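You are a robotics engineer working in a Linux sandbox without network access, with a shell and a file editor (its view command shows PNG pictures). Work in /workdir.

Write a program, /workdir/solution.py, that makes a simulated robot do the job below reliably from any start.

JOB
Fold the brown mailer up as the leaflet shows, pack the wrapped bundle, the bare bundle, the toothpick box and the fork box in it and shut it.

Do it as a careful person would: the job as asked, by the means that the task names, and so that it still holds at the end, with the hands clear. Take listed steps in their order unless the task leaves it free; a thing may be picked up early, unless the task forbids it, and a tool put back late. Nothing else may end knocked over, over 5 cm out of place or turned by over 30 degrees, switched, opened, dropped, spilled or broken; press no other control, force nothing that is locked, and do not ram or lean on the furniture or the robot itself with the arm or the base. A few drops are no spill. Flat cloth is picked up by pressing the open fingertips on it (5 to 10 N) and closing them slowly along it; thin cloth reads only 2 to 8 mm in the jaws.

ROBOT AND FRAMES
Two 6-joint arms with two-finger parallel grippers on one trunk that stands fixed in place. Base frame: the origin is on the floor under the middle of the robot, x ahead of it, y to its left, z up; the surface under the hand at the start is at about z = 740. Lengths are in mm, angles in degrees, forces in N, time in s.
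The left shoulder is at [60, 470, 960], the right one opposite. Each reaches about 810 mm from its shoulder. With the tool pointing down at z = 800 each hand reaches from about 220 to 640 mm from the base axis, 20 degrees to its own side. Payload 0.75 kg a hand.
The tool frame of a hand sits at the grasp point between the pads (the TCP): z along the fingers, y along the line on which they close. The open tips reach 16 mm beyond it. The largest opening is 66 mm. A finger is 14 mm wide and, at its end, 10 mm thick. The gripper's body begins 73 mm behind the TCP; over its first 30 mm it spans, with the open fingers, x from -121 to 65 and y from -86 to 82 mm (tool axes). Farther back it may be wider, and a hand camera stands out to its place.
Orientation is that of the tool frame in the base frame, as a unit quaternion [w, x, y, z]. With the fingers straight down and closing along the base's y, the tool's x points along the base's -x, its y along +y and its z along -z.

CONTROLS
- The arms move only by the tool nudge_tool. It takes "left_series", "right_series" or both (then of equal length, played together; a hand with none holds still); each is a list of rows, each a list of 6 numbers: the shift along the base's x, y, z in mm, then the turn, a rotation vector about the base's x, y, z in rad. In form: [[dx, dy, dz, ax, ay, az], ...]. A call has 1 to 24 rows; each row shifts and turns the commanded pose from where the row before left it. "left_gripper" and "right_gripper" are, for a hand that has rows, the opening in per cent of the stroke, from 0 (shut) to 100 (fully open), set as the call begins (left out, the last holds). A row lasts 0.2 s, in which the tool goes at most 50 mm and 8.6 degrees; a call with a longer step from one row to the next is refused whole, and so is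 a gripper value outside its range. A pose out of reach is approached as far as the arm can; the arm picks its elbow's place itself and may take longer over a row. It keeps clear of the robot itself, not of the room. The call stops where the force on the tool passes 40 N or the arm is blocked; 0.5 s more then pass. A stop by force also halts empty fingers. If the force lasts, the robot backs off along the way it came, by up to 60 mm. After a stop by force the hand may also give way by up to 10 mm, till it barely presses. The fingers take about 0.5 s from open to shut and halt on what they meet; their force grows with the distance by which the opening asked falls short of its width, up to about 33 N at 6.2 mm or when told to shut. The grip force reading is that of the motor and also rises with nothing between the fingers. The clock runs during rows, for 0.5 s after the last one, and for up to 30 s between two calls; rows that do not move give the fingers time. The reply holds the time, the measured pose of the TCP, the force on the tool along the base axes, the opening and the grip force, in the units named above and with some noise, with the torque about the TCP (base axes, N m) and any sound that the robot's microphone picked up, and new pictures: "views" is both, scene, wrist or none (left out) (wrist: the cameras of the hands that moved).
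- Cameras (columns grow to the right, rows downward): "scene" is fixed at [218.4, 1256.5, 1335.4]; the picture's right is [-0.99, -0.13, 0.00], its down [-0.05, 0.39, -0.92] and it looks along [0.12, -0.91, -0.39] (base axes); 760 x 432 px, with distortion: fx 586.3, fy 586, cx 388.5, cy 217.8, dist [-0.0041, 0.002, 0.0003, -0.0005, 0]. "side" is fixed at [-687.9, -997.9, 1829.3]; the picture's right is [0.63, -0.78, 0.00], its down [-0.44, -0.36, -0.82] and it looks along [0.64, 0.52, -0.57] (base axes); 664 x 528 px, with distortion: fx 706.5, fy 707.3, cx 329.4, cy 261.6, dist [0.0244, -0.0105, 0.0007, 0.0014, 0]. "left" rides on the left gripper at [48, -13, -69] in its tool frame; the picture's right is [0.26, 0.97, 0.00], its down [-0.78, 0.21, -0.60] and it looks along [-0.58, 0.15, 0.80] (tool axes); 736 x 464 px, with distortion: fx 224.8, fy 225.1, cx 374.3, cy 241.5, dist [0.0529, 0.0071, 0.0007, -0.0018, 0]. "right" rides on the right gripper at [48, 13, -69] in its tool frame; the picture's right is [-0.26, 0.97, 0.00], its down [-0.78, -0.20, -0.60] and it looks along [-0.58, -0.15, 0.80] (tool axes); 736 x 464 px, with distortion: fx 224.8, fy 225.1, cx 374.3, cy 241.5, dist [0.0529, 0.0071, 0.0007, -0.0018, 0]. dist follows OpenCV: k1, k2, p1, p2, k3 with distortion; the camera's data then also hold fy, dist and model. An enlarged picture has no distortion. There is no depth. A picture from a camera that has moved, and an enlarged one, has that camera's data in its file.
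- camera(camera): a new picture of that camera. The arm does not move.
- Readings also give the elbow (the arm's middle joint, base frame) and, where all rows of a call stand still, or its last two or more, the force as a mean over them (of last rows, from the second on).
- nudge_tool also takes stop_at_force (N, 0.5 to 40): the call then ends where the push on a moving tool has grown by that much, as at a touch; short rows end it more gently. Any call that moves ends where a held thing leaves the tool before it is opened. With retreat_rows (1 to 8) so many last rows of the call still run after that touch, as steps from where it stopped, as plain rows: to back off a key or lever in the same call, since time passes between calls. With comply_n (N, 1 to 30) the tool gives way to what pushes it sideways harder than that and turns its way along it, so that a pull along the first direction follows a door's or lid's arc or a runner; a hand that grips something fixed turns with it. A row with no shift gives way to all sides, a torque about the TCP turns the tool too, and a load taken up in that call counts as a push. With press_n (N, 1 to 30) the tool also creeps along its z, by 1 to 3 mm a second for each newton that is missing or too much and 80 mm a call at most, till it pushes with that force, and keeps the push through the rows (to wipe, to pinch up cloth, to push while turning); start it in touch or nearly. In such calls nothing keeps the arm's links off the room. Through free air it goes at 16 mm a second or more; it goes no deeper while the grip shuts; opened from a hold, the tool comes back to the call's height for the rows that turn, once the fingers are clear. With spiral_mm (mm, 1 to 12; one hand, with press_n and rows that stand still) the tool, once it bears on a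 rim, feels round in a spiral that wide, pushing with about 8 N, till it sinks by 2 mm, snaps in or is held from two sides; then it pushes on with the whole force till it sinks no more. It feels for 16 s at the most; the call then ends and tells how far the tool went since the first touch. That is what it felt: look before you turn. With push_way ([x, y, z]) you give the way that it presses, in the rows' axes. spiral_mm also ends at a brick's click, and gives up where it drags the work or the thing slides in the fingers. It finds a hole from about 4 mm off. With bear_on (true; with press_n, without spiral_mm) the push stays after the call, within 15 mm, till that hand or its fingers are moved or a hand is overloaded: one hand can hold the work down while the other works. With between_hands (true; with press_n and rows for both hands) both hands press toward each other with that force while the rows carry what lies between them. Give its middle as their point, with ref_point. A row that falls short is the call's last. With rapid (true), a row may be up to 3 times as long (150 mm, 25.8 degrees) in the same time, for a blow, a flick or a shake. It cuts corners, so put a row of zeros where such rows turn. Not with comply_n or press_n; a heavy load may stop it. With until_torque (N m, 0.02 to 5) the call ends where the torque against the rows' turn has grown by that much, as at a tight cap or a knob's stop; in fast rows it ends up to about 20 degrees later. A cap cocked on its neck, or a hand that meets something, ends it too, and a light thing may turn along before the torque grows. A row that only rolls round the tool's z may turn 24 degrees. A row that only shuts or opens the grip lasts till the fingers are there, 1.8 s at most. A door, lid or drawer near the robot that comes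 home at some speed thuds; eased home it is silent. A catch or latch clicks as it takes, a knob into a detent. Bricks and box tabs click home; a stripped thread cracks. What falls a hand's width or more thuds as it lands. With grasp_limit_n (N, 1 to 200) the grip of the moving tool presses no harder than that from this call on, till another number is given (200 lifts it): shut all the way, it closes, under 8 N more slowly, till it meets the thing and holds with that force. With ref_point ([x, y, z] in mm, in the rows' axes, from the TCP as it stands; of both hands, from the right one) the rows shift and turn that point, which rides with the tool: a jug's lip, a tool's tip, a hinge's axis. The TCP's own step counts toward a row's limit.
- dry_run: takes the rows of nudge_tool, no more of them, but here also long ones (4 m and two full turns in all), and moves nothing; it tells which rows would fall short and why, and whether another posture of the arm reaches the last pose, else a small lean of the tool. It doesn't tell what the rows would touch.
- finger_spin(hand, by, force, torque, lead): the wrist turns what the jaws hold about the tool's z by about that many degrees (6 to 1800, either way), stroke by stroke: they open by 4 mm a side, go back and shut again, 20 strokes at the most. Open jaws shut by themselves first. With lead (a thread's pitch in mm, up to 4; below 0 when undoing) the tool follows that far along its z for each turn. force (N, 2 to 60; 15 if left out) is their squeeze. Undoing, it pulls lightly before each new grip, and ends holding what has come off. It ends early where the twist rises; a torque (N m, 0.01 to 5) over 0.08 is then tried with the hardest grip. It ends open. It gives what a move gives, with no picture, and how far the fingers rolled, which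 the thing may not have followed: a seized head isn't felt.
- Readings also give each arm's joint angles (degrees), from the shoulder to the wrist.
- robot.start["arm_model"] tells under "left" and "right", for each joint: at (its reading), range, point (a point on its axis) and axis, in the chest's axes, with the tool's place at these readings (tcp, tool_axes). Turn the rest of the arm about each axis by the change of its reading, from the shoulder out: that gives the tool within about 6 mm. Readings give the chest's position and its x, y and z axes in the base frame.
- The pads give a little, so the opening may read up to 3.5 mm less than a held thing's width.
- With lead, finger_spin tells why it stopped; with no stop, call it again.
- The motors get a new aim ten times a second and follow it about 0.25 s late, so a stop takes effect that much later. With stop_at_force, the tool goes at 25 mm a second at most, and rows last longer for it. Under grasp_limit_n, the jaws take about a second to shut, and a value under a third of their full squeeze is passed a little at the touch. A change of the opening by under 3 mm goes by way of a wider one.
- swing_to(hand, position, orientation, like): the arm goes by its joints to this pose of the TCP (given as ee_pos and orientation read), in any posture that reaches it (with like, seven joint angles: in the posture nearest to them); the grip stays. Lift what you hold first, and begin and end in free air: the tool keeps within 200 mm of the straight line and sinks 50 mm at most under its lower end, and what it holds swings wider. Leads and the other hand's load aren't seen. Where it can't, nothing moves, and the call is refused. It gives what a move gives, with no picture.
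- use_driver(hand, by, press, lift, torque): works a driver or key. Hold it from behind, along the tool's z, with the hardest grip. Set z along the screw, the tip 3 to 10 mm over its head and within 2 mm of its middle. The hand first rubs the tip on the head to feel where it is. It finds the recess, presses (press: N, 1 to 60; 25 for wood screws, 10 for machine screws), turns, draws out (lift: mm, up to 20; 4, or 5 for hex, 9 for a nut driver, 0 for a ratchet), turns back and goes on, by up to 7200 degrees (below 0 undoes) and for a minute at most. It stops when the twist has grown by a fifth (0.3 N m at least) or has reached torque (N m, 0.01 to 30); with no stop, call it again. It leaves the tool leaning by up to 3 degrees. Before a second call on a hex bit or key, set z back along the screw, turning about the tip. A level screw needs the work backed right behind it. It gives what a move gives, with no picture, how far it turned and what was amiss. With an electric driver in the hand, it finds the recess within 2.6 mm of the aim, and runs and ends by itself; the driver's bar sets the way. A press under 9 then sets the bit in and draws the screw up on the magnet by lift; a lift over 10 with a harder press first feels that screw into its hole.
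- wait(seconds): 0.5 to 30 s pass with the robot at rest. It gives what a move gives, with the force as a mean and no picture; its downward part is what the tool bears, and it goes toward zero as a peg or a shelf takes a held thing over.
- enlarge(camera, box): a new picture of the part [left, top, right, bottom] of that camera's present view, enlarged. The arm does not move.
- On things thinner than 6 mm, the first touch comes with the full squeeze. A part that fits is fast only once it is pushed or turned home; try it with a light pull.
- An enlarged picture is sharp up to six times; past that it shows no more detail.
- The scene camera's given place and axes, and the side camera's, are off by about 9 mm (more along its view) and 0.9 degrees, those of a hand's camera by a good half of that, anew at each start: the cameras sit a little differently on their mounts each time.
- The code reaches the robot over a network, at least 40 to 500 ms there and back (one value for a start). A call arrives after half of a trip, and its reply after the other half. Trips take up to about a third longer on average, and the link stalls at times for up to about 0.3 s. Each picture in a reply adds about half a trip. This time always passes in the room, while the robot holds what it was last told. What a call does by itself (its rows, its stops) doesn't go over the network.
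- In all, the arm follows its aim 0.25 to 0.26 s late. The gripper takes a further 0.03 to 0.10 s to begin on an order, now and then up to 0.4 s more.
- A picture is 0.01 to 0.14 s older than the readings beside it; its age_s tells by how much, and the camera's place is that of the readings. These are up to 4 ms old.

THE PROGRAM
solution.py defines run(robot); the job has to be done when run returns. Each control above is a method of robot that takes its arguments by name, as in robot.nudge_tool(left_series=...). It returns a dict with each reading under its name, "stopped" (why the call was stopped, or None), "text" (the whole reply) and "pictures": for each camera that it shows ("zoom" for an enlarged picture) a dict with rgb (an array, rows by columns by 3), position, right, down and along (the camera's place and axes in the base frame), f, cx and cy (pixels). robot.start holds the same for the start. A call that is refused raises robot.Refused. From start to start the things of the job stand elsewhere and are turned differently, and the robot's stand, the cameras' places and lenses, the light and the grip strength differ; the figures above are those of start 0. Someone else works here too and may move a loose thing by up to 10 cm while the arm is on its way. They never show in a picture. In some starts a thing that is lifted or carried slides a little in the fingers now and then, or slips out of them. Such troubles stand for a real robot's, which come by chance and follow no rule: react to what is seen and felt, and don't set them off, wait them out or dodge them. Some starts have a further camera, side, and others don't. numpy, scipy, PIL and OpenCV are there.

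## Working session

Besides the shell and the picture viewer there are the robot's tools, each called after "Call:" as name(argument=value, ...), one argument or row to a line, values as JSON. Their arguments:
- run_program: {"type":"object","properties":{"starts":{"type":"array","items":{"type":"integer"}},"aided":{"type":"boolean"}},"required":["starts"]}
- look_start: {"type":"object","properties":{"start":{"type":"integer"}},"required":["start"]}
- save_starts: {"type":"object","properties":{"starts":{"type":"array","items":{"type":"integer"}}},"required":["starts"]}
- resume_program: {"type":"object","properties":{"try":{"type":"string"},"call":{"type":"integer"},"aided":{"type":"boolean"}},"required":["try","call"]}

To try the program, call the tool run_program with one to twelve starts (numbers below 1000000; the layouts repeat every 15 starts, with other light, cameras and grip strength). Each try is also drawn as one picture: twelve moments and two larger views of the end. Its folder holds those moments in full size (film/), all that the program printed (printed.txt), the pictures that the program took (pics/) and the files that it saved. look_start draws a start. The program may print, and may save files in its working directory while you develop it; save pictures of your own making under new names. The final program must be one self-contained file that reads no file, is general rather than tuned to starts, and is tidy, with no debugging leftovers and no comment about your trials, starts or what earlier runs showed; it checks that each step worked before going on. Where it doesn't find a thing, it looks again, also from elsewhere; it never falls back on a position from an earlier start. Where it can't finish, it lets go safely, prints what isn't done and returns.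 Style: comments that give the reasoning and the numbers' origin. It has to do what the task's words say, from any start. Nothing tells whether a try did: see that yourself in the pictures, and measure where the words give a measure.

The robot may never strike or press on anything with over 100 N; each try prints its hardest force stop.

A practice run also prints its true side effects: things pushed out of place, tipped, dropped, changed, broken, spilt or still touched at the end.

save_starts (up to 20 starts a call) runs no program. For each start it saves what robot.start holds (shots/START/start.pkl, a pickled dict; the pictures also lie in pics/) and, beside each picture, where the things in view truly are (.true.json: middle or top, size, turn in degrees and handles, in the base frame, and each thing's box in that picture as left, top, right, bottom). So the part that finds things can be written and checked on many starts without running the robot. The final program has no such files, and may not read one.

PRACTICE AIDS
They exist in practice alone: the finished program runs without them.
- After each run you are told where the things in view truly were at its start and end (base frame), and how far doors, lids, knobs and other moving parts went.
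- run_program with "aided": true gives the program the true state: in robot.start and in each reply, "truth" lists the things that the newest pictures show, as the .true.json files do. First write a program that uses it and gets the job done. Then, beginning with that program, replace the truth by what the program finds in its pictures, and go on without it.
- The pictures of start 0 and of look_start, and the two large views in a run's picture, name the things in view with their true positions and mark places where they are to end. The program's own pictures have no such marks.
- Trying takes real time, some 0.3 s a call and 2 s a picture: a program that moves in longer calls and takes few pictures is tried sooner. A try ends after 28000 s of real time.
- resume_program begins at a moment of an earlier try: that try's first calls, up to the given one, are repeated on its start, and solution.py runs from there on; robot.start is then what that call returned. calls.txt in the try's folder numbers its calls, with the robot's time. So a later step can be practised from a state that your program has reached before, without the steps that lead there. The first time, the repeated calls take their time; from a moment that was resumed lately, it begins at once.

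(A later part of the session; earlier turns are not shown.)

```bash
cd /workdir; cat src/f_arm.py src/g_calib.py src/h_job.py
```

```text
# ---------------------------------------------------------------------------
# Moving the arms
# ---------------------------------------------------------------------------
# A joint rests behind its command by sag and friction. In degrees, fitted to logged free moves:
# SAG per N m of the arm's own weight, and DRAG plus LOAD_DRAG per N m against the way it last turned.
SAG = np.array([0, 0.2, 0.083, 0.3, 0.18, 0])
DRAG = np.array([0.17, 0.62, 0.0, 0.15, 0.28, 0.18])
LOAD_DRAG = np.array([0, 0.08, 0.15, 0, 0, 0])
GIVE = 1 / np.array([2.4, 4.6, 4.0, 0.9, 1.4, 0.3])       # degrees per N m from outside
NO_PUSH = np.zeros(3)


class Arm:
    """Turns wanted true poses into commanded ones, and readings into true poses."""

    def __init__(self, start, hand):
        self.name = hand
        self.chain = Chain(start, hand)
        self.offset = np.zeros(6)        # true joint angles less their readings
        view = View(start["pictures"][hand])
        self.tint = table_tint(view)
        self.given_mount = inv(read_pose(start, hand)) @ view.given
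        self.mount = self.given_mount    # the camera in the tool frame
        self.update(start)
        self.trim = np.zeros(6)          # what is learnt of the lag beyond the fitted figures
        self.rebase()

    def update(self, reply):
        self.joints = self.chain.inverse(read_pose(reply, self.name), reply[self.name + "_joint angles"][5] < 0)
        self.opening = reply[self.name + "_opening"]
        self.force = np.array(reply[self.name + "_ft_force"])

    @property
    def pose(self):
        return self.chain.forward(self.joints + self.offset)

    @property
    def goal(self):
        return self.chain.forward(self.aim + self.offset)

    def weight_torque(self, q):
        """N m at each joint, from rough link masses (kg) of an arm of this size."""
        T, axes, points = self.chain.frames(q)
        elbow, wrist = points[2], points[3]
        links = ((0.8, 0.69 * elbow + 0.31 * points[0], 2), (0.32, 0.65 * elbow + 0.35 * wrist, 3),
                 (0.41, 0.15 * elbow + 0.85 * wrist, 4), (0.72, apply(T, [-8, 0, -100]), 6))
        torque = np.zeros(6)
        for mass, centre, carried_by in links:
            torque[:carried_by] += (np.cross(centre - points, -0.00981 * mass * EZ) * axes).sum(1)[:carried_by]
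        return torque

    def command(self, q):
        load = self.weight_torque(q)
        T, axes, points = self.chain.frames(q)
        effort = (np.cross(tip_of(T) - points, self.push / 1000) * axes).sum(1)
        friction = self.heading * (DRAG + LOAD_DRAG * np.abs(load - effort))
        return self.chain.forward(q - SAG * load + GIVE * effort + friction + self.trim)

    def rebase(self):
        """At the start and after a stop the robot is told to stay just where it is."""
        self.aim = self.joints.copy()    # the readings that the last row asked for
        self.heading = np.zeros(6)       # -1..1: which way each joint last turned
        self.push = NO_PUSH              # N that the fingertips are to put on what they touch
        self.sent = self.command(self.aim)

    def row(self, joints, push):
        """The row that brings the arm to these true joint angles, pushing there with that force."""
        q = joints - self.offset
        self.heading = np.clip(self.heading + (q - self.aim) / 0.15, -1, 1)
        self.aim, self.push = q, push
        before, self.sent = self.sent, self.command(q)
        return [*(self.sent[:3, 3] - before[:3, 3]), *logm(self.sent[:3, :3] @ before[:3, :3].T)]


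def hand_pose(place, along, across, point=TIP):
    """The TCP pose with the tool's `point` at `place`, the fingers pointing `along`, the camera toward `across`."""
    z = unit(along)
    x = unit(across - z * np.dot(across, z))
    R = np.column_stack([x, np.cross(z, x), z])
    return pose(R, place - R @ point)


class Rig:
    """Both arms, moved together along paths of true poses."""

    def __init__(self, robot):
        self.robot = robot
        self.arms = {hand: Arm(robot.start, hand) for hand in HANDS}
        self.reply = robot.start

    def move(self, paths, speed=120.0, grip=None, free=(), pause=0, **options):
        """Runs each hand through its list of poses, or of (pose, push); the k-th ones are reached together.

        Hands named in `free` end in free air, so what they miss their aim by is learnt as trim.
        """
        paths = {hand: [w if isinstance(w, tuple) else (w, NO_PUSH) for w in (path if isinstance(path, list) else [path])]
                 for hand, path in paths.items()}
        plan = {hand: [(arm.aim + arm.offset, arm.push)] for hand, arm in self.arms.items()}
        for k in range(max(map(len, paths.values()), default=1)):
            legs, rows = {}, 1
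            for hand, arm in self.arms.items():
                a, pushed = plan[hand][-1]
                b, push = a, pushed
                if k < len(paths.get(hand, ())):
                    T, push = paths[hand][k]
                    if arm.chain.margin(T) < 0:
                        raise Trouble(f"the {hand} arm does not reach far enough")
                    b = arm.chain.inverse(T)
                legs[hand] = a, b, pushed, push
                # A row lasts 0.2 s and changes a push by 3 N at most.
                rows = max(rows, arm.chain.length(a, b) / (0.2 * speed), np.linalg.norm(push - pushed) / 3)
            for hand, (a, b, pushed, push) in legs.items():
                plan[hand] += [(self.arms[hand].chain.between(a, b, s), pushed + s * (push - pushed))
                               for s in steps(0, 1, 1 / (rows - 0.05))]
        plan = {hand: rows[1:] + rows[-1:] * pause for hand, rows in plan.items()}
        PLAN(self, plan, speed, grip)
        rows = []
        for step in zip(plan["left"], plan["right"]):
            row = np.array([self.arms[hand].row(*aim) for hand, aim in zip(HANDS, step)])
            # Where joints turn back, the allowance for friction can carry a row past its limits (50 mm, 0.15 rad).
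            parts = int(max(np.linalg.norm(row[:, :3], axis=1).max() / 49, np.linalg.norm(row[:, 3:], axis=1).max() / 0.147)) + 1
            rows += [row / parts] * parts
        for first in range(0, len(rows), 24):
            call = {hand + "_series": np.array(rows[first:first + 24])[:, k].tolist() for k, hand in enumerate(HANDS)}
            if first == 0:
                call.update({hand + "_gripper": float(np.clip(100 * mm / OPEN, 0, 100)) for hand, mm in (grip or {}).items()})
            self.take(self.robot.nudge_tool(**call, **options))
            TRACE(self, HANDS)
            if self.reply["stopped"] or "hand out of reach" in self.reply["text"]:
                for arm in self.arms.values():
                    arm.rebase()
                raise Halt(self.reply["stopped"] or "an arm fell short")
        for hand in free:
            arm = self.arms[hand]
            arm.trim += 0.6 * np.clip(arm.aim - arm.joints, -0.6, 0.6)

    def take(self, reply):
        self.reply = reply
        self.clicks = getattr(self, "clicks", 0) + sum(line.count("click") for line in reply["text"].split("\n") if line.startswith("heard"))
        for arm in self.arms.values():
            arm.update(reply)

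    def wait(self, seconds):
        for part in np.diff([*range(0, seconds, 30), seconds]):
            self.take(self.robot.wait(seconds=float(part)))

    def set_grip(self, hand, mm):
        """The fingers take up to a second, delays included; rows that stand still give them that time."""
        self.move({}, grip={hand: mm}, pause=3)

    def back_off(self, hand, mm):
        """The pose that far back along the fingers."""
        return self.arms[hand].goal @ pose(p=(0, 0, -mm))


# ---------------------------------------------------------------------------
# Calibration: the flat blank is a target of known shape for the hand cameras
# ---------------------------------------------------------------------------
OFFSET_SD = np.array([1.0, 1.5, 1.5, 2.5, 2.5, 2.5])      # degrees; together the task's 2 to 6
STILL = spread(0, 0)


def sight_blank(view):
    """A camera's pose in the flat blank's frame and the information on it, or None if the blank is not clear."""
    frame, agreement = find_blank(view)
    if agreement < 0.5:
        return None
    fit = Fit([view], frame, {}, STILL, {}, [spread(20, 4)], (20, 14, 10, 6, 4, 3, 3))
    if fit.matched.sum() < 60 or fit.share < 0.6:
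        return None
    return inv(frame) @ view.pose, fit.evidence[-6:, -6:]


def calibrate(arms, sightings, mounts, frames):
    """Sets the arms' joint offsets and camera mounts; returns the blank's frames.

    A sighting is (hand, joint readings, number of the blank's frame, camera pose in it, information).
    """
    # The joints' play lets a camera lie about 0.7 mm and 0.12 degrees off any rigid model.
    play = np.diag(spread(0.7, 0.12) ** 2)
    roots = [np.linalg.cholesky(np.linalg.inv(np.linalg.inv(s[4] + 1e-4 * np.linalg.inv(play)) + play)).T for s in sightings]

    def unpack(x):
        hands = {hand: (x[12 * k:][:6], mounts[hand][0] @ twist(x[12 * k + 6:])) for k, hand in enumerate(HANDS)}
        return hands, [frame @ twist([*x[24 + 3 * k:][:2], 0, 0, 0, x[26 + 3 * k]]) for k, frame in enumerate(frames)]

    def misses(x):
        hands, placed = unpack(x)
        out = [root @ untwist(inv(placed[k] @ seen) @ arms[hand].chain.forward(q + hands[hand][0]) @ hands[hand][1])
               for root, (hand, q, k, seen, _) in zip(roots, sightings)]
        for k, hand in enumerate(HANDS):
            out += [x[12 * k:][:6] / OFFSET_SD, np.linalg.cholesky(mounts[hand][1]).T @ x[12 * k + 6:][:6]]
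        return np.concatenate(out)
    result = least_squares(misses, np.zeros(24 + 3 * len(frames)), loss="soft_l1", f_scale=2.0, x_scale="jac")
    hands, placed = unpack(result.x)
    for hand in HANDS:
        arms[hand].offset, arms[hand].mount = hands[hand]
    return placed, np.linalg.norm(result.fun[:6 * len(sightings)].reshape(-1, 6), axis=1)


PARK = (-50, 255, 115)
# Tip, way of the fingers and side of the camera, from which a hand sees its half of the mailer past its open fingers.
LOOKOUTS = (((-70, 150, 170), (0.4, -0.4, -1), (-1, 0.7, 0)), ((-20, 260, 200), (0, -0.5, -1), (-0.3, 1, 0)))


class Cell(Rig):
    """The arms together with what is known of the cameras and the mailer."""

    def __init__(self, robot):
        super().__init__(robot)
        self.frame = None                # the mailer's pose on the table
        self.angles = dict.fromkeys(HINGES + ["rock"], 0.0)
        self.scene_start = View(robot.start["pictures"]["scene"])
        self.scene = self.scene_start.given      # the scene camera's true pose, once it is calibrated

    def at(self, hand, place, along=(0, 0, -1), across=(-1, 0, 0), point=TIP):
        """A hand's pose, given in the mailer's frame as for the left hand and mirrored for the right one."""
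        mirror = np.array([1, SIDE[hand], 1])
        return self.frame @ hand_pose(mirror * place, mirror * along, mirror * across, mirror * point)

    def on(self, hand, panel, angles, place, along, across, point=TIP, frame=None):
        """The same in the flat coordinates of a panel, with the creases at these angles."""
        mirror = np.array([1, SIDE[hand], 1])
        poses = panel_poses(self.frame if frame is None else frame, {**self.angles, **angles})
        return poses[panel] @ hand_pose(mirror * place, mirror * along, mirror * across, mirror * point)

    def shifted(self, T, *shift):
        return pose(p=self.frame[:3, :3] @ shift) @ T

    def parked(self, hand, like=None):
        """Upright beside the mailer, where the hand has room to roll; rolled as it is for the pose `like`."""
        arm = self.arms[hand]
        T = self.at(hand, PARK)
        T[:2, 3] = np.clip(T[:2, 3] * (1, SIDE[hand]), (290, 200), (400, 400)) * (1, SIDE[hand])
        q, w = arm.chain.inverse(T), arm.chain.inverse(arm.goal if like is None else like)
        q[5] = np.clip(w[5] + w[3] * np.cos(np.radians(w[4])), -170, 170)
        return arm.chain.forward(q)

    def park(self, *hands):
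        self.move({hand: self.parked(hand) for hand in hands}, speed=170)

    def travel(self, goals, opening=0.0):
        self.move({hand: [self.parked(hand), self.parked(hand, T), T] for hand, T in goals.items()}, speed=170,
                  grip=dict.fromkeys(goals, opening), free=goals)

    def withdraw(self):
        """Lets go and takes both hands out of the work: back along the fingers, up, outward and then to the side."""
        self.move({hand: arm.goal for hand, arm in self.arms.items()}, pause=3,
                  grip={hand: min(arm.opening + 10, OPEN) for hand, arm in self.arms.items() if arm.opening > 1})
        for hand in HANDS:
            arm = self.arms[hand]
            T = next(T for T in (self.back_off(hand, 45), self.shifted(arm.goal, 0, 0, 30), arm.goal) if arm.chain.margin(T) >= 0)
            _, y, z = apply(inv(self.frame), tip_of(T))
            up = self.shifted(T, 0, 0, max(0, 90 - z))
            out = self.shifted(up, 0, SIDE[hand] * max(0, 230 - SIDE[hand] * y), 0)
            self.move({hand: [T for T in (T, up, out) if arm.chain.margin(T) >= 0] + [self.parked(hand)]}, speed=70)

    def hand_view(self, hand):
        view = View(self.robot.camera(camera=hand)["pictures"][hand])
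        view.pose, view.tint = self.arms[hand].pose @ self.arms[hand].mount, self.arms[hand].tint
        return view

    def scene_view(self, width=640.0):
        """The mailer's part of the scene camera's picture, enlarged."""
        whole = self.scene_start
        middle, depth = whole.project(apply(self.frame, (50, 0, 50)), self.scene)
        half = whole.size / whole.size[0] * width / 2 / depth * whole.K[0, 0]
        middle = np.clip(middle, half, whole.size - half)
        view = View(self.robot.enlarge(camera="scene", box=[int(v) for v in (*(middle - half), *(middle + half))])["pictures"]["zoom"])
        view.pose, view.tint = self.scene @ inv(whole.given) @ view.given, table_tint(whole)
        return view

    def look(self, hands, expected=None):
        """Measures the mailer from where these hands are and with the scene camera. `expected` holds the angles that
        the last step should have left. Tells whether the mailer was made out."""
        expected = expected or {}
        views = [self.hand_view(hand) for hand in hands] + [self.scene_view()]
        loose = ["lift" if name == "rock" else name for name in expected if name != "back" or "rock" not in expected]
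        states = [(self.frame, {**self.angles, **expected})] + [(self.frame, self.angles)] * bool(expected)
        SHOT(self, views, states, loose)
        state, misfit = find_mailer(views, states, loose)
        LOOKED(self, state, misfit, expected)
        if misfit < 0.12:
            self.frame, self.angles = state
        return misfit < 0.12

    def inspect(self, expected=None):
        for lookout in LOOKOUTS:
            self.travel({hand: self.at(hand, *lookout) for hand in HANDS}, OPEN)
            if self.look(HANDS, expected):
                return
        raise Trouble("the mailer is not as expected, and its shape cannot be made out")

    def until(self, what, done, action, expected=None, tries=3):
        """Repeats a step, with a look after each try, till it has worked."""
        for _ in range(tries):
            if done():
                return
            LOG("STEP", what, "t=%.0f" % self.reply["time_s"])
            try:
                action()
            except Halt as halt:
                LOG("HALT", halt)
                self.withdraw()
            self.inspect(expected)
            SAVE(self, what.replace(" ", "_"))
        if not done():
            raise Trouble(f"could not {what}")

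    def slide(self, target):
        """Clamps the mailer between the two hands and slides it: flat by the back ears' edges, else by its side walls."""
        flat = self.angles["back"] < 45
        x, y, z, lean, down = (78, 184.5, -1, -0.1, 3) if flat else (0, 141, 24, 0.7, 0)
        edge, level = TIP - PAD_Y * EY, dict.fromkeys(HANDS, z)

        def clamp(gap, up=0.0, squeeze=0.0):
            return {hand: (self.at(hand, (x, y + gap, level[hand] + up), (0, -lean, -1), -EX, edge),
                           -SIDE[hand] * squeeze * self.frame[:3, 1] - down * (up == 0) * EZ) for hand in HANDS}
        self.travel({hand: T for hand, (T, _) in clamp(14, 25).items()})
        self.move(clamp(12), speed=25)
        if flat:
            level.update({hand: np.clip(tip_of(self.arms[hand].pose)[2] - TABLE - 1, -5, 3) for hand in HANDS})
        self.move(clamp(0, 0, 5), speed=20)
        start, path = self.frame, []
        for s in steps(0, 1, 0.2):
            self.frame = blend(start, target, s)
            path.append(clamp(0, 0, 5))
        self.move({hand: [stage[hand] for stage in path] for hand in HANDS}, speed=30)
        self.move({hand: [clamp(*stage)[hand] for stage in ((0, 0), (10, 2), (14, 25))] for hand in HANDS}, speed=50)

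    def line_up(self, target):
        def there():
            off = inv(target) @ self.frame
            return np.linalg.norm(off[:2, 3]) < 8 and abs(yaw_of(off)) < 2.5
        self.until("line up the mailer", there, lambda: self.slide(target))

    def survey(self):
        """Finds the blank and calibrates both arms and the scene camera on it."""
        start = self.robot.start
        self.frame = find_blank(View(start["pictures"]["left"]))[0]
        stations = (((-30, 170, 190), (0, 0, -1), (-1, 0.6, 0)), ((-70, 140, 120), (0.35, -0.2, -1), (-1, 0.1, 0)),
                    ((10, 200, 120), (0, -0.5, -1), (-0.2, 1, 0)), ((-70, 200, 90), (0.1, -0.4, -1), (-0.8, 0.8, 0)),
                    ((-40, 130, 110), (-0.1, 0, -1), (-1, -0.3, 0)), LOOKOUTS[0])
        sightings, views = [], {hand: [] for hand in HANDS}
        for station in stations:
            self.move({hand: self.at(hand, *station) for hand in HANDS}, free=HANDS, pause=1)
            for hand in HANDS:
                view = self.hand_view(hand)
                views[hand].append(view)
                seen = sight_blank(view)
                if seen:
                    sightings.append((hand, self.arms[hand].joints, 0, *seen))
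        mounts = {hand: fit_mount(views[hand], self.arms[hand].given_mount) for hand in HANDS}
        (self.frame,), misses = calibrate(self.arms, sightings, mounts, [self.frame])
        view = self.scene_view()
        self.scene = self.frame @ sight_blank(view)[0] @ inv(view.given) @ self.scene_start.given
        LOG("survey", len(sightings), misses, self.frame[:2, 3], yaw_of(self.frame), *[self.arms[h].offset for h in HANDS], untwist(inv(self.scene_start.given) @ self.scene) * ([1] * 3 + [57] * 3))
```

```bash
cd /workdir; cat src/i_walls.py src/j_sides.py src/m_main.py
```

```text
FACE = np.array([PAD_X, 0, TIP[2]])      # the lower edge of the shut fingers' face on the camera's side
UPRIGHT = 68.0


class Walls(Cell):
    def hold_down(self, hand, T, force=15.0):
        """Sets the shut fingers on the card at the pose T and presses."""
        self.move({hand: pose(p=25 * EZ) @ T}, grip={hand: 0}, free=[hand])
        self.move({hand: [T, (T, -force * EZ)]}, speed=30)

    def lift_edge(self, hand, crease, radius, angle):
        """Lifts a flat panel's cut edge by friction. `crease` lies on the table with x from that edge to the crease.

        Returns the function that gives both hands' places for some angles, and the angle reached.
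        """
        holder, push = other(hand), 8.0
        way, held = crease[:3, 0], self.arms[holder].goal
        press = self.arms[holder].push
        level = [0.0]

        def finger(x, z, lean, up=0.0):
            return crease @ hand_pose((x, 0, z + level[0]), (np.tan(np.radians(lean)), 0, -1), EX, FACE - up * EZ)

        def arc(angles, force, lean=None, rise=0.0, up=0.0, gap=0.0):
            poses = [finger(-radius * np.cos(np.radians(a)) - gap, radius * np.sin(np.radians(a)),
                            min(a - 8, 24) if lean is None else lean, up) for a in angles]
            return {hand: [(T, force * way + rise * EZ) for T in poses], holder: [(held, press - 0.6 * force * way)]}

        def butt(lean):
            self.move({hand: [finger(-radius - 7, 0, lean), (finger(-radius - 7, 0, lean), -3 * EZ)], holder: [(held, press)]}, speed=20)
            level[0] = np.clip(apply(self.arms[hand].pose, FACE)[2] - TABLE, -4, 4)
            self.move({hand: [(finger(-radius, 0, lean), -2 * EZ)]}, speed=15)
            self.move(arc([0], push, lean, -1), speed=10)

        def ahead():
            return (tip_of(self.arms[hand].pose) - tip_of(self.arms[hand].goal)) @ way
        if angle > 6:
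            self.move(arc([angle], 0, up=7, gap=14), speed=60, grip={hand: 0}, free=[hand])
            self.move(arc([angle], push, up=7), speed=15)
            self.move(arc(steps(angle, max(angle + 2, 22), 2), push, rise=1, up=7), speed=20)
            return arc, max(angle + 2, 22)
        for attempt in range(6):
            self.move({hand: finger(-radius - 8, 6, -8)}, speed=60, grip={hand: 0}, free=[hand])
            butt(-8)
            if attempt == 0:
                rise = np.degrees(np.arange(1, 5) * 2.5 / radius)
                self.move(arc(rise, push, -8), speed=10)
                self.move(arc(rise[1:2], push, -8), speed=15)
                self.move({hand: [arc(rise[1:2], 0, -8)[hand][0], finger(-radius - 7, 6, -8)], holder: [(held, press)]}, speed=15)
                continue
            before = ahead()
            for low, top, speed in ((0, 10, 15), (10, 22, 25)):
                self.move(arc(steps(low, top, 2), push, rise=1), speed=speed)
                LOG("lift", level[0], before, ahead(), ANG(self.reply))
                if ahead() - before > (5 if top == 10 else 10):
                    break
            else:
                return arc, 22
            self.move({hand: [arc([top], 0)[hand][0], finger(-radius - 12, 60, 0)], holder: [(held, press)]}, speed=40)
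        raise Halt("an edge keeps slipping off the finger")

    def raise_front_edge(self):
        y = self.frame[1, 3]
        lift_y, hold = -25 if y > 35 else 25, self.at("left", (103, max(25, 70 - y), CARD))
        self.travel({"left": pose(p=70 * EZ) @ hold, "right": self.at("right", (-125, 110, 110), across=EX)})
        self.hold_down("left", hold)
        self.angles["rock"] = rest = self.angles["back"]
        if rest > 28:
            return
        self.move({"right": self.at("right", (-130, -lift_y, 50 + 2 * rest), across=EX)})
        arc, angle = self.lift_edge("right", self.frame @ pose(p=(HALF_DEPTH, lift_y, 0)), HALF_DEPTH + 112, rest)
        self.move(arc([angle + 3], 6.0, rise=2, up=6 * (rest > 6)), speed=40)
        self.move(arc(steps(angle + 3, 66, 5), 3.0, rise=2, up=6), speed=40)
        self.wait(20)
        self.move(arc(steps(66, 34, 5), 1.0, up=6), speed=40)
        self.move({"right": self.shifted(self.arms["right"].goal, -22, 0, -5)}, speed=25)

    def fold_front_wall(self):
        def grip(angle, frame, x=-86.0):
            return self.on("right", "front", {"front": angle}, (x, 95, 0), (1, -0.22, 0), EY, frame=frame)

        def slanted(tilt, x):
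            raised = tilted(self.frame, tilt)
            front = panel_poses(raised, self.angles)["front"]
            return front @ turn_about(np.array([-99.0, 0, 0]), EY, max(0, 22 - rest)) @ inv(front) @ grip(rest, raised, x)
        rest, tilt = self.angles["front"], max(self.angles["rock"], 35)
        self.move({"right": slanted(tilt, -132)}, grip={"right": 60}, free=["right"])
        if not self.look(["right"], {"rock": tilt, "back": tilt}) or self.angles["rock"] < 26:
            raise Halt("the front edge has not stayed up")
        flat, tilt = self.frame, self.angles["rock"]
        home = on_table(361, flat[1, 3], 4)
        self.move({"right": [slanted(tilt, -128), slanted(tilt, -86)]}, speed=60)
        self.pinch("right")
        self.move({"left": [self.arms["left"].goal, self.back_off("left", 50), self.at("left", (0, 230, 170))]})
        first = max(rest, 40)
        self.move({"right": [grip(a, tilted(flat, tilt)) for a in steps(max(rest, 22), first, 8)]}, speed=50)
        self.move({"right": [(grip(first + s * (80 - first), tilted(flat, tilt * (1 - s))), -4 * EZ) for s in steps(0, 1, 0.2)]}, speed=50)
        self.move({"right": [(grip(80 + 25 * s, blend(flat, home, s)), -3 * EZ) for s in steps(0, 1, 0.2)]}, speed=50)
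        self.frame = home
        self.angles.update(rock=0.0, front=80.0)
        self.move({"right": [(grip(a, home), -6 * EZ) for a in steps(105, 131, 6)]}, speed=50)
        self.wait(40)
        self.move({"right": [grip(a, home) for a in steps(131, 80, 8)]}, speed=50)

    def pinch(self, hand):
        """Shuts the jaws on card, on which they read 1.6 to 2.8 mm."""
        self.set_grip(hand, 0)
        LOG("pinch", self.arms[hand].opening, ANG(self.reply))
        if not 0.8 < self.arms[hand].opening < 8:
            raise Halt("the jaws missed the card")

    def fold_back_wall(self):
        def grip(angle, y=102.0):
            return self.on("left", "tuck", {"back": angle}, (242, y, 0), -EY, EX)
        self.move({"left": [grip(self.angles["back"] + 25, 200), grip(self.angles["back"], 150)]}, grip={"left": 60}, free=["left"])
        if not self.look(["left"], {"back": self.angles["back"], "front": 80.0}) or self.angles["back"] < 20:
            raise Halt("the lid is not where it can be gripped")
        rest = self.angles["back"]
        self.move({"left": [grip(rest, 145), grip(rest)]}, speed=60)
        self.pinch("left")
        self.set_grip("right", 24)
        self.move({"right": self.back_off("right", 55)})
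        self.move({"right": self.at("right", (0, 40, 85), (0.25, 0, -1), EX)}, grip={"right": 0})
        self.hold_down("right", self.at("right", (0, 25, CARD), (0.25, 0, -1), EX))
        self.move({"left": [grip(a) for a in steps(rest, 90, 6)]}, speed=60)
        self.move({"left": [(grip(90), -8 * EZ)], "right": [self.arms["right"].goal]}, speed=60)
        self.move({"right": [self.back_off("right", 70), self.at("right", (-60, 260, 130), across=(0, 1, 0))]})
        self.angles["back"] = 77.0
        self.move({"left": [(grip(a), -8 * EZ) for a in steps(90, 133, 6)]}, speed=60)
        LOG(ANG(self.reply))
        self.wait(40)
        self.move({"left": [(grip(a), -4 * EZ) for a in steps(133, 80, 6)]}, speed=60)
        self.move({"left": grip(80)})
        self.set_grip("left", 50)
        self.move({"left": self.back_off("left", 60)})
        self.move({"left": self.shifted(self.arms["left"].goal, -100, 60, 0)})

    def fold_long_walls(self):
        if self.angles["front"] < UPRIGHT:
            self.raise_front_edge()
            self.fold_front_wall()
        else:
            T = self.at("right", (22, 25, CARD), (0, -0.2, -1), EX)
            self.travel({"right": pose(p=130 * EZ) @ T, "left": self.at("left", (0, 230, 170))})
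            self.hold_down("right", T)
            self.angles["rock"] = 0.0
        self.fold_back_wall()


HEEL = np.array([-PAD_X, 0, TIP[2]])
CROOK = np.array([-PAD_X, 0, LEDGE])


class Sides(Walls):
    def hold_floor(self, hand, y=35.0):
        T = self.at(hand, (-3, y, CARD), (0.25, -0.1, -1), EX)
        self.travel({hand: pose(p=85 * EZ) @ T})
        self.hold_down(hand, T, 20.0)

    def leave_floor(self, hand):
        T = self.arms[hand].goal
        self.move({hand: [T, pose(p=85 * EZ) @ T]}, speed=90)
        self.park(hand)

    def ear_finger(self, hand, wall, angle, gap=0.0):
        """The shut fingers' end against the outer face of an ear that stands at this angle."""
        along, across = ((0.15, -0.1 - angle / 700, -1), -EX) if wall == "front" else ((0.2, -1.05 - angle / 900, -1), -EX)
        R = self.at(hand, (0, 0, 0), along, across)[:3, :3]
        ear = panel_poses(self.frame, {**self.angles, f"{hand} {wall} ear": angle})[f"{hand} {wall} ear"]
        stout = np.abs(ear[:3, 2] @ R[:, :2]) @ (PAD_X, PAD_Y)
        x = (HALF_DEPTH + 29) * (-1 if wall == "front" else 1)
        return pose(R, apply(ear, (x, SIDE[hand] * (EAR_Y + 36), -CARD / 2 - stout - gap)) - R @ TIP)

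    def fold_ears(self, hand):
        self.park(hand)
        self.hold_floor(other(hand))
        for wall in ("front", "back"):
            rest = self.angles[f"{hand} {wall} ear"]
            if rest > UPRIGHT:
                continue
            first = self.ear_finger(hand, wall, rest, 12)
            self.travel({hand: first @ pose(p=(0, 0, -70))})
            self.move({hand: first}, speed=80)
            self.move({hand: [self.ear_finger(hand, wall, a) for a in steps(rest, 134, 12)]}, speed=50)
            LOG(hand, wall, ANG(self.reply))
            self.wait(10)
            self.move({hand: [self.ear_finger(hand, wall, a) for a in steps(134, 62, 12)]}, speed=50)
            self.move({hand: self.back_off(hand, 70)}, speed=90)
        self.park(hand)
        self.leave_floor(other(hand))

    def fold_side(self, hand):
        self.park(hand)
        self.hold_floor(other(hand), 80)
        self.raise_side(hand)
        self.roll_side(hand)
        self.shut_side(hand)
        self.park(hand)
        self.leave_floor(other(hand))

    def raise_side(self, hand):
        s, radius, rest = SIDE[hand], INNER_END - HALF_LENGTH, self.angles[f"{hand} outer"]
        if rest > 6:
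            self.travel({hand: self.at(hand, (-2, 268, 100), across=-EY)})
        else:
            self.travel({hand: self.at(hand, (-2, 240, 40), across=-EY)})
            self.move({hand: [self.at(hand, (-2, y, 10), across=-EY) for y in (240, 280)]}, speed=50)
        arc, angle = self.lift_edge(hand, self.frame @ pose(rot(EZ, -90 * s), (0, s * HALF_LENGTH, 0)), radius, rest)
        self.move(arc([angle + 6], 5.0, rise=1, up=4 + 3 * (rest > 6)), speed=25)
        self.move(arc(steps(angle + 6, max(45, angle + 7), 7), 1.0, up=10), speed=40)
        LOG("45", ANG(self.reply))

    def side_finger(self, hand, y, z, lean, point, x=-25.0):
        """The shut fingers at a side wall, the camera inward and the wrist leaning outward."""
        return self.at(hand, (x, y, z), (0, -np.tan(np.radians(lean)), -1), -EY, point)

    def on_inner_wall(self, hand, angle, radius, push, z=64.0):
        """Pushes the inner wall, turned in by this angle from upright, at that far from its crease."""
        c, s = np.cos(np.radians(angle)), np.sin(np.radians(angle))
        T = self.side_finger(hand, 135 - radius * s + CARD / 2 * c, z + radius * c + CARD / 2 * s, 38, FACE if angle < 52 else HEEL)
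        return T, push * self.frame[:3, :3] @ (0, -SIDE[hand] * c, -s)

    def roll_side(self, hand):
        radius = INNER_END - HALF_LENGTH - 10
        self.move({hand: [self.side_finger(hand, HALF_LENGTH + 1.5 + radius * np.cos(a), radius * np.sin(a), 24 + 14 * s, FACE, -25 * s)
                          for s in steps(0, 1, 0.2) for a in [np.radians(45 + 45 * s)]]}, speed=70)
        LOG("up", ANG(self.reply))
        self.move({hand: [self.on_inner_wall(hand, *step, z=61) for step in ((20, 45, 0), (40, 42, 2), (65, 34, 4), (90, 29, 6))]}, speed=40)
        LOG("over", ANG(self.reply))
        self.move({hand: [self.on_inner_wall(hand, *step) for step in ((110, 26, 8), (125, 25, 9), (140, 25, 10))]}, speed=30)
        LOG("down", ANG(self.reply))

    def lean_on(self, paths, **options):
        """A move under a heavy push. The joints' friction can lift the reading to the robot's 40 N stop."""
        for _ in range(3):
            try:
                return self.move(paths, **options)
            except Halt:
                pass

    def shut_side(self, hand):
        held = self.arms[other(hand)].goal
        self.clicks = 0
        for attempt in range(4):
            for lean in (38, 30, 23, 17, 12, 7, 2, -2, -6, -9, -12, -14, -16) + (-16,) * 8:
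                T = self.side_finger(hand, np.interp(lean, (0, 38), (123, 133)), np.interp(lean, (-16, 38), (58, 66)), lean, CROOK)
                force = self.frame[:3, :3] @ (0, SIDE[hand] * np.interp(lean, (10, 38), (15, 0)), -np.interp(lean, (0, 38), (28, 20)))
                self.lean_on({hand: (T, force), other(hand): (held, -20 * EZ - 0.6 * force * (1, 1, 0))}, speed=20)
                self.wait(4)
                crook = apply(inv(self.frame) @ self.arms[hand].pose, CROOK)
                if lean in (38, 12, -6, -16): LOG(lean, crook, np.round(self.arms[hand].force).astype(int), ANG(self.reply))
                if self.clicks >= 2 or crook[2] < 52:
                    break
            self.lean_on({hand: (T, force / 3), other(hand): (held, -20 * EZ)}, speed=20)
            if self.clicks >= 2:
                break
            self.lean_on({hand: [(self.side_finger(hand, 124, 74, 5, CROOK), force * (0.5, 0.5, 0)), self.on_inner_wall(hand, 145, 25, 9)]}, speed=30)
            LOG("again", ANG(self.reply))
        self.move({hand: [self.side_finger(hand, 120, 66, -6, CROOK), self.side_finger(hand, 120, 80, 3, CROOK), self.side_finger(hand, 135, 125, 3, CROOK, -35)]}, speed=60)


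class Job(Lid):
    def prepare(self):
        self.survey()
        BIAS(self)
        y = self.frame[1, 3]
        self.line_up(on_table(383, y + np.clip(30 - y, -10, 10), 0))

    def stand(self, *names):
        return lambda: min(self.angles[name] for name in names) > UPRIGHT

    def fold(self):
        self.until("fold the front and back walls", self.stand("front", "back"), self.fold_long_walls, {"front": 77.0, "back": 77.0})
        for hand in HANDS:
            ears = f"{hand} front ear", f"{hand} back ear"
            self.until(f"fold the {hand} ears", self.stand(*ears), lambda: self.fold_ears(hand), dict.fromkeys(ears, 80.0))
        for hand in ("right", "left"):
            locked = {f"{hand} outer": 89.5, f"{hand} top": 82.0, f"{hand} inner": 97.0, f"{hand} front ear": 89.5, f"{hand} back ear": 89.5}
            self.until(f"lock the {hand} side", lambda: self.angles[f"{hand} outer"] > 84, lambda: self.fold_side(hand), locked)

    def fill(self):
        for thing, place in zip(THINGS, PLACES):
            self.pack(thing, place)
        self.inspect()
        SAVE(self, "packed")

    def close(self):
        self.line_up(on_table(361, 35, 4))
        self.fold_wings()
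        self.until("shut the lid", lambda: self.angles["back"] + self.angles["lid"] > 176, self.shut, {"lid": 90.0, "tuck": 88.0})
```

```bash
cd /workdir; cat src/y_debug.py; cat runs/073_start205/log.txt | cut -c1-260
```

```text
import pickle
_LOG = []
_T0 = time.time()
def LOG(*a):
    _LOG.append(' '.join(np.array2string(np.asarray(x), precision=1, suppress_small=True, max_line_width=300, formatter={'float_kind': lambda v: '%.1f' % v, 'int_kind': str}) if isinstance(x, np.ndarray) else ('%.2f' % x if isinstance(x, (float, np.floating)) else str(x)) for x in a))
    open('log.txt', 'w').write('\n'.join(_LOG) + '\n')
_CALLS = [0]
QUIET = [0]; JERR = [0]
DATA = []
def TRACE(rig, paths):
    if QUIET[0] and not rig.reply['stopped'] and 'out of reach' not in rig.reply['text']: return
    r = rig.reply
    o = ['  #%d t=%.1f' % (rig.robot.n, r['time_s'])]
    for h in paths:
        a = rig.arms[h]
        F = getattr(rig, 'frame', np.eye(4))
        o += [h[0].upper(), apply(inv(F), tip_of(a.pose)), 'err', (tip_of(a.pose) - tip_of(a.goal)) @ F[:3, :3], 'F', np.round(a.force).astype(int)] + (['op', '%.1f' % a.opening] if a.opening > 0.3 else [])
    if JERR[0]: o += [np.round(10 * (rig.arms[h].joints - rig.arms[h].aim)).astype(int) for h in paths]
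    if r['stopped']: o += ['STOPPED', r['stopped'][:230]]
    extra = [l for l in r['text'].split('\n') if not l.startswith(('time_s', 'left', 'right', 'chest')) and l.strip()]
    if 'truth' in r: o += [ANG(r)]
    LOG(*o, *[e[:150] for e in extra if 'picture' not in e and 'camera' not in e and not e.startswith('stop')], *[l[:200] for l in r['text'].split('\n') if 'out of reach' in l])
SEEN={}
def ANG(r):
    o=[]
    for k,v in TRUE.items():
        if abs(v-SEEN.get(k,0))>0.7: o.append('%s=%.0f'%(k.replace('left ','L').replace('right ','R').replace(' ','_'),v)); SEEN[k]=v
    m=' '.join('%d,%d,%d/%d/%d' % (*t['centre'], (t['yaw']+180)%180-90, t['tilt']) for t in r.get('truth', []) if t['name'] == 'brown mailer')
    if m!=SEEN.get('m'): o.append('| '+m); SEEN['m']=m
    return ' '.join(o)
class Counting:
    def __init__(self, robot, n=0):
        self._r, self.n, self.start, self.Refused = robot, n, robot.start, robot.Refused
        self.last = robot.start; NOTE(robot.start)
    def __getattr__(self, name):
        f = getattr(self._r, name)
        def g(**k):
            self.n += 1
            r = f(**k); NOTE(r); self.last = r
            for l in r['text'].split('\n'):
                if any(w in l for w in ('click', 'thud', 'sound', 'crack', 'heard')): LOG('  SOUND #%d' % self.n, l[:160])
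            return r
        return g
def SAVE(job, name):
    r, rep = job.robot, job.reply
    job.robot = None; job.reply = {k: v for k, v in rep.items() if k != 'pictures'}
    d = dict(job.__dict__); d['scene_start'] = d['scene_start'].__dict__ and {k: getattr(job.scene_start, k) for k in ('rgb', 'K', 'given')}; d['arms'] = {h: dict(a.__dict__, chain=a.chain.__dict__) for h, a in job.arms.items()}
    pickle.dump((r.n, d), open('ck_%03d.pkl' % r.n, 'wb'))
    job.robot, job.reply = r, rep
    LOG('CK', r.n, 'real %.0f' % (time.time() - _T0))
def LOAD(cls, robot, path):
    n, d = pickle.load(open(path, 'rb'))
    job = cls.__new__(cls); job.__dict__.update(d); job.robot = Counting(robot, n); job.arms = {}
    for h, a in d['arms'].items():
        arm = Arm.__new__(Arm); arm.push = NO_PUSH; arm.__dict__.update(a); arm.chain = Chain.__new__(Chain); arm.chain.__dict__.update(a['chain']); job.arms[h] = arm
    v = d['scene_start']; T = v['given']; job.scene_start = View(dict(rgb=v['rgb'], f=v['K'][0, 0], fy=v['K'][1, 1], cx=v['K'][0, 2], cy=v['K'][1, 2], right=T[:3, 0], down=T[:3, 1], along=T[:3, 2], position=T[:3, 3]))
    JOB.append(job); TRUE.update(job.angles); NOTE(robot.start)
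    return job
_SN = [0]
def SNAP(job, tag, centre=(0, 0, 40), width=420, cam='scene'):
    c = apply(inv(job.scene), apply(job.frame, centre)); uv = c[:2] / c[2] * job.scene_start.K[0, 0] + job.scene_start.K[:2, 2]; w = width / c[2] * job.scene_start.K[0, 0]
    x0 = np.clip(uv[0] - w / 2, 0, 760 - w); y0 = np.clip(uv[1] - w * 0.284, 0, 432 - w * .568)
    r = job.robot.enlarge(camera='scene', box=[int(x0), int(y0), int(x0 + w), int(y0 + w * 0.568)])
    im = np.ascontiguousarray(r['pictures']['zoom']['rgb'][..., ::-1]).copy(); _SN[0] += 1
    cv2.putText(im, '%d %s' % (_SN[0], tag), (5, 24), 0, 0.8, (0, 0, 255), 2); cv2.imwrite('snap_%02d.jpg' % _SN[0], im)
    LOG('SNAP', _SN[0], tag, ANG(r), *[x for h,a in job.arms.items() for x in (h[0].upper(), (tip_of(a.pose)-tip_of(a.goal))@job.frame[:3,:3], 'op%.1f'%a.opening)])
    return r


def run(robot):
    try: go(robot)
    except Trouble as e:
        LOG('TROUBLE',e)
        if JOB: SNAP(JOB[0],'trouble',(0,0,60),560)
JOB=[]
TRUE={}
def short(n): return n[13:].replace('wall top','top').replace(' wall','').replace('lid wing','wing').replace('tuck flap','tuck')
LAST={}
def THING_ERR(j,thing,T):
    t=LAST.get(thing.name)
    if t is None: return ''
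    if T is None: return 'true %s yaw %d tilt %d'%(np.round(apply(inv(j.frame),t['centre'])).astype(int),t['yaw'],t['tilt'])
    return 'off %s %.0f t%d'%(np.round((T[:3,3]-t['centre'])@j.frame[:3,:3]).astype(int),(yaw_of(T)-t['yaw']-(90 if t['size'][1]>t['size'][0] else 0)+90)%180-90,t['tilt'])
def NOTE(r):
    for t in r.get('truth',[]):
        if t['name'] in [k.name for k in THINGS]+['brown mailer']:
            o=LAST.get(t['name']); c=np.array(t['centre']); LAST[t['name']]=t
            if o and np.linalg.norm(c-o['centre'])>12 and c[2]<752 and o['centre'][2]<752 and t['name']!='brown mailer': LOG('  MOVED',t['name'],'t=%.0f'%r.get('time_s',0),np.array(o['centre']),o['yaw'],'->',c,t['yaw'],t['tilt'],'hands',*[tip_of(a.pose) for j in JOB for a in j.arms.values()])
    for t in r.get('truth',[]):
        if 'now' in t and t['name'].startswith('brown mailer '): TRUE[short(t['name'])]=t['now']
def true_pose(r):
    T={t['name']:t for t in r['truth']}; m=T['brown mailer']
    A=[(0,0)]; B=[m['centre'][:2]]
    for n,p in {'left outer wall':(0,137.2),'right outer wall':(0,-137.2),'front wall':(-55.5,0),'back wall':(55.5,0)}.items():
        if 'brown mailer '+n in T: A.append(p); B.append(T['brown mailer '+n]['pivot'][:2])
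    A=np.array(A,float);B=np.array(B,float); a=A-A.mean(0); b=B-B.mean(0); y0=np.radians((m['yaw']+180)%180-90); w=8000
    yaw=np.arctan2((a[:,0]*b[:,1]-a[:,1]*b[:,0]).sum()+w*np.sin(y0),(a*b).sum()+w*np.cos(y0)); R=rot(EZ,np.degrees(yaw))
    return pose(R,np.append(B.mean(0)-R[:2,:2]@A.mean(0),740))
def PEEK(j,frame=True):
    r=j.robot.last; j.angles.update({k:v for k,v in TRUE.items() if k in HINGES})
    if frame:
        F=getattr(j,'bias',np.eye(4))@true_pose(r); d=inv(j.frame)@F; j.frame=F
        LOG('PEEK moved',d[:2,3],'%.1f'%yaw_of(d),ANG(r))
    else: LOG('PEEK',ANG(r))
def SHOT(j,views,states,loose):
    d=dict(states=states,loose=loose,true=dict(TRUE),truth=j.robot.last.get('truth'),bias=getattr(j,'bias',np.eye(4)),
           views=[dict(png=cv2.imencode('.png',v.rgb)[1],K=v.K,pose=v.pose,tint=v.tint) for v in views])
    pickle.dump(d,open('shot_%03d.pkl'%j.robot.n,'wb'))
def BIAS(j):
    if 'truth' in j.robot.start: j.bias=j.frame@inv(true_pose(j.robot.start)); LOG('bias',(j.frame-true_pose(j.robot.start))[:2,3],yaw_of(j.bias))
    SAVE(j,'survey')
def brief(k): return k.replace('left ','L').replace('right ','R').replace(' ','_')
def LOOKED(j,state,misfit,expected):
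    r=j.robot.last; f,a=state; o=['LOOK #%d %.3f'%(j.robot.n,misfit),f[:2,3],'%.1f'%yaw_of(f)]
    if any(t['name']=='brown mailer' for t in r.get('truth',[])) and a['rock']<4:
        e=inv(j.bias@true_pose(r))@f; o+=['err',e[:2,3],'%.1f'%yaw_of(e)]
    LOG(*o,*['%s=%.0f/%.0f'%(brief(k),v,TRUE.get(k,-99)) for k,v in a.items() if k in expected or abs(v-TRUE.get(k,v))>4],'|',ANG(r))
survey 11 [0.9 0.8 1.9 1.9 1.1 1.7 1.1 1.2 2.0 1.3 0.8] [390.8 62.9] -13.45 [-0.2 -0.1 0.2 -0.6 -0.1 0.9] [-0.8 0.1 -0.2 2.6 -0.3 0.3] [-5.6 1.4 3.5 -0.5 0.4 0.5]
bias [1.8 2.6] 0.10
CK 19 real 46
STEP line up the mailer t=27
LOOK #28 0.001 [382.8 56.7] -1.0 err [0.4 -0.6] -0.0 | | 381,55,742/-1/0
CK 28 real 69
STEP fold the front and back walls t=46
lift -1.86 0.91 20.27 front=1 | 382,58,741/-1/0
lift -1.74 0.20 20.28 | 381,57,742/-1/0
lift -1.75 -0.23 20.40 
lift -1.64 -0.85 20.34 
lift -1.74 -0.54 21.14 | 382,57,741/-1/0
HALT an edge keeps slipping off the finger
LOOK #80 0.002 [383.5 58.6] -0.8 err [-0.2 -0.5] -0.0 front=-1/1 back=1/-0 | | 382,57,742/-1/0
CK 80 real 193
STEP fold the front and back walls t=162
lift -1.65 0.63 21.26 | 383,59,742/-1/0
lift -1.61 -0.34 20.30 | 382,58,741/-1/0
lift -0.92 -0.34 20.56 
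lift -1.63 -0.08 0.72 front=2 back=9 | 383,58,750/-1/9
lift -1.63 -0.08 4.50 front=6 back=21 lid=1 | 387,58,764/-1/22
LOOK #124 0.110 [385.8 61.7] -0.3 back=34/34 rock=34/-99 | front=1 back=34 | 392,58,773/-1/34
pinch 2.80 front=25 back=29 | 390,58,769/-1/29
LOOK #139 0.181 [361.1 68.3] 4.0 err [2.1 5.9] -0.4 front=81/78 back=27/32 | front=78 back=32 | 358,60,743/4/1
HALT the lid is not where it can be gripped
LOOK #148 0.063 [344.1 31.7] 5.6 front=78/63 back=26/31 | Rfront_ear=-1 front=63 | 347,29,768/5/28
CK 148 real 476
STEP fold the front and back walls t=398
LOOK #156 0.090 [341.0 29.3] 5.4 err [-0.1 -1.4] 0.1 front=79/63 back=28/28 | back=28 lid=-0 | 339,28,741/5/0
pinch 1.90 
  #169 t=469.9 L [-68.6 101.5 137.6] err [2.4 -0.5 -0.9] F [4 -2 7] op 2.1 R [-61.8 -260.4 127.3] err [-1.8 -0.4 -2.7] F [6 6 -3] back=82 lid=8 tuck=-4 | 342,27,741/4/0 left hand out of reach, approached as far as the arm can: row 24 (row 24: the arm would mee
HALT an arm fell short
  #171 t=474.0 L [-66.9 137.7 136.9] err [-39.7 -115.2 21.9] F [5 -5 1] op 12.1 R [-61.9 -260.7 127.5] err [-0.1 -0.3 0.2] F [5 5 -3] lid=5 tuck=-0 | 327,62,746/4/4 left hand out of reach, approached as far as the arm can: row 4 (row 4: the arm would meet the 
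TROUBLE an arm fell short
SNAP 1 trouble  L [0.0 0.0 0.0] op12.1 R [0.0 0.0 0.0] op0.2
```

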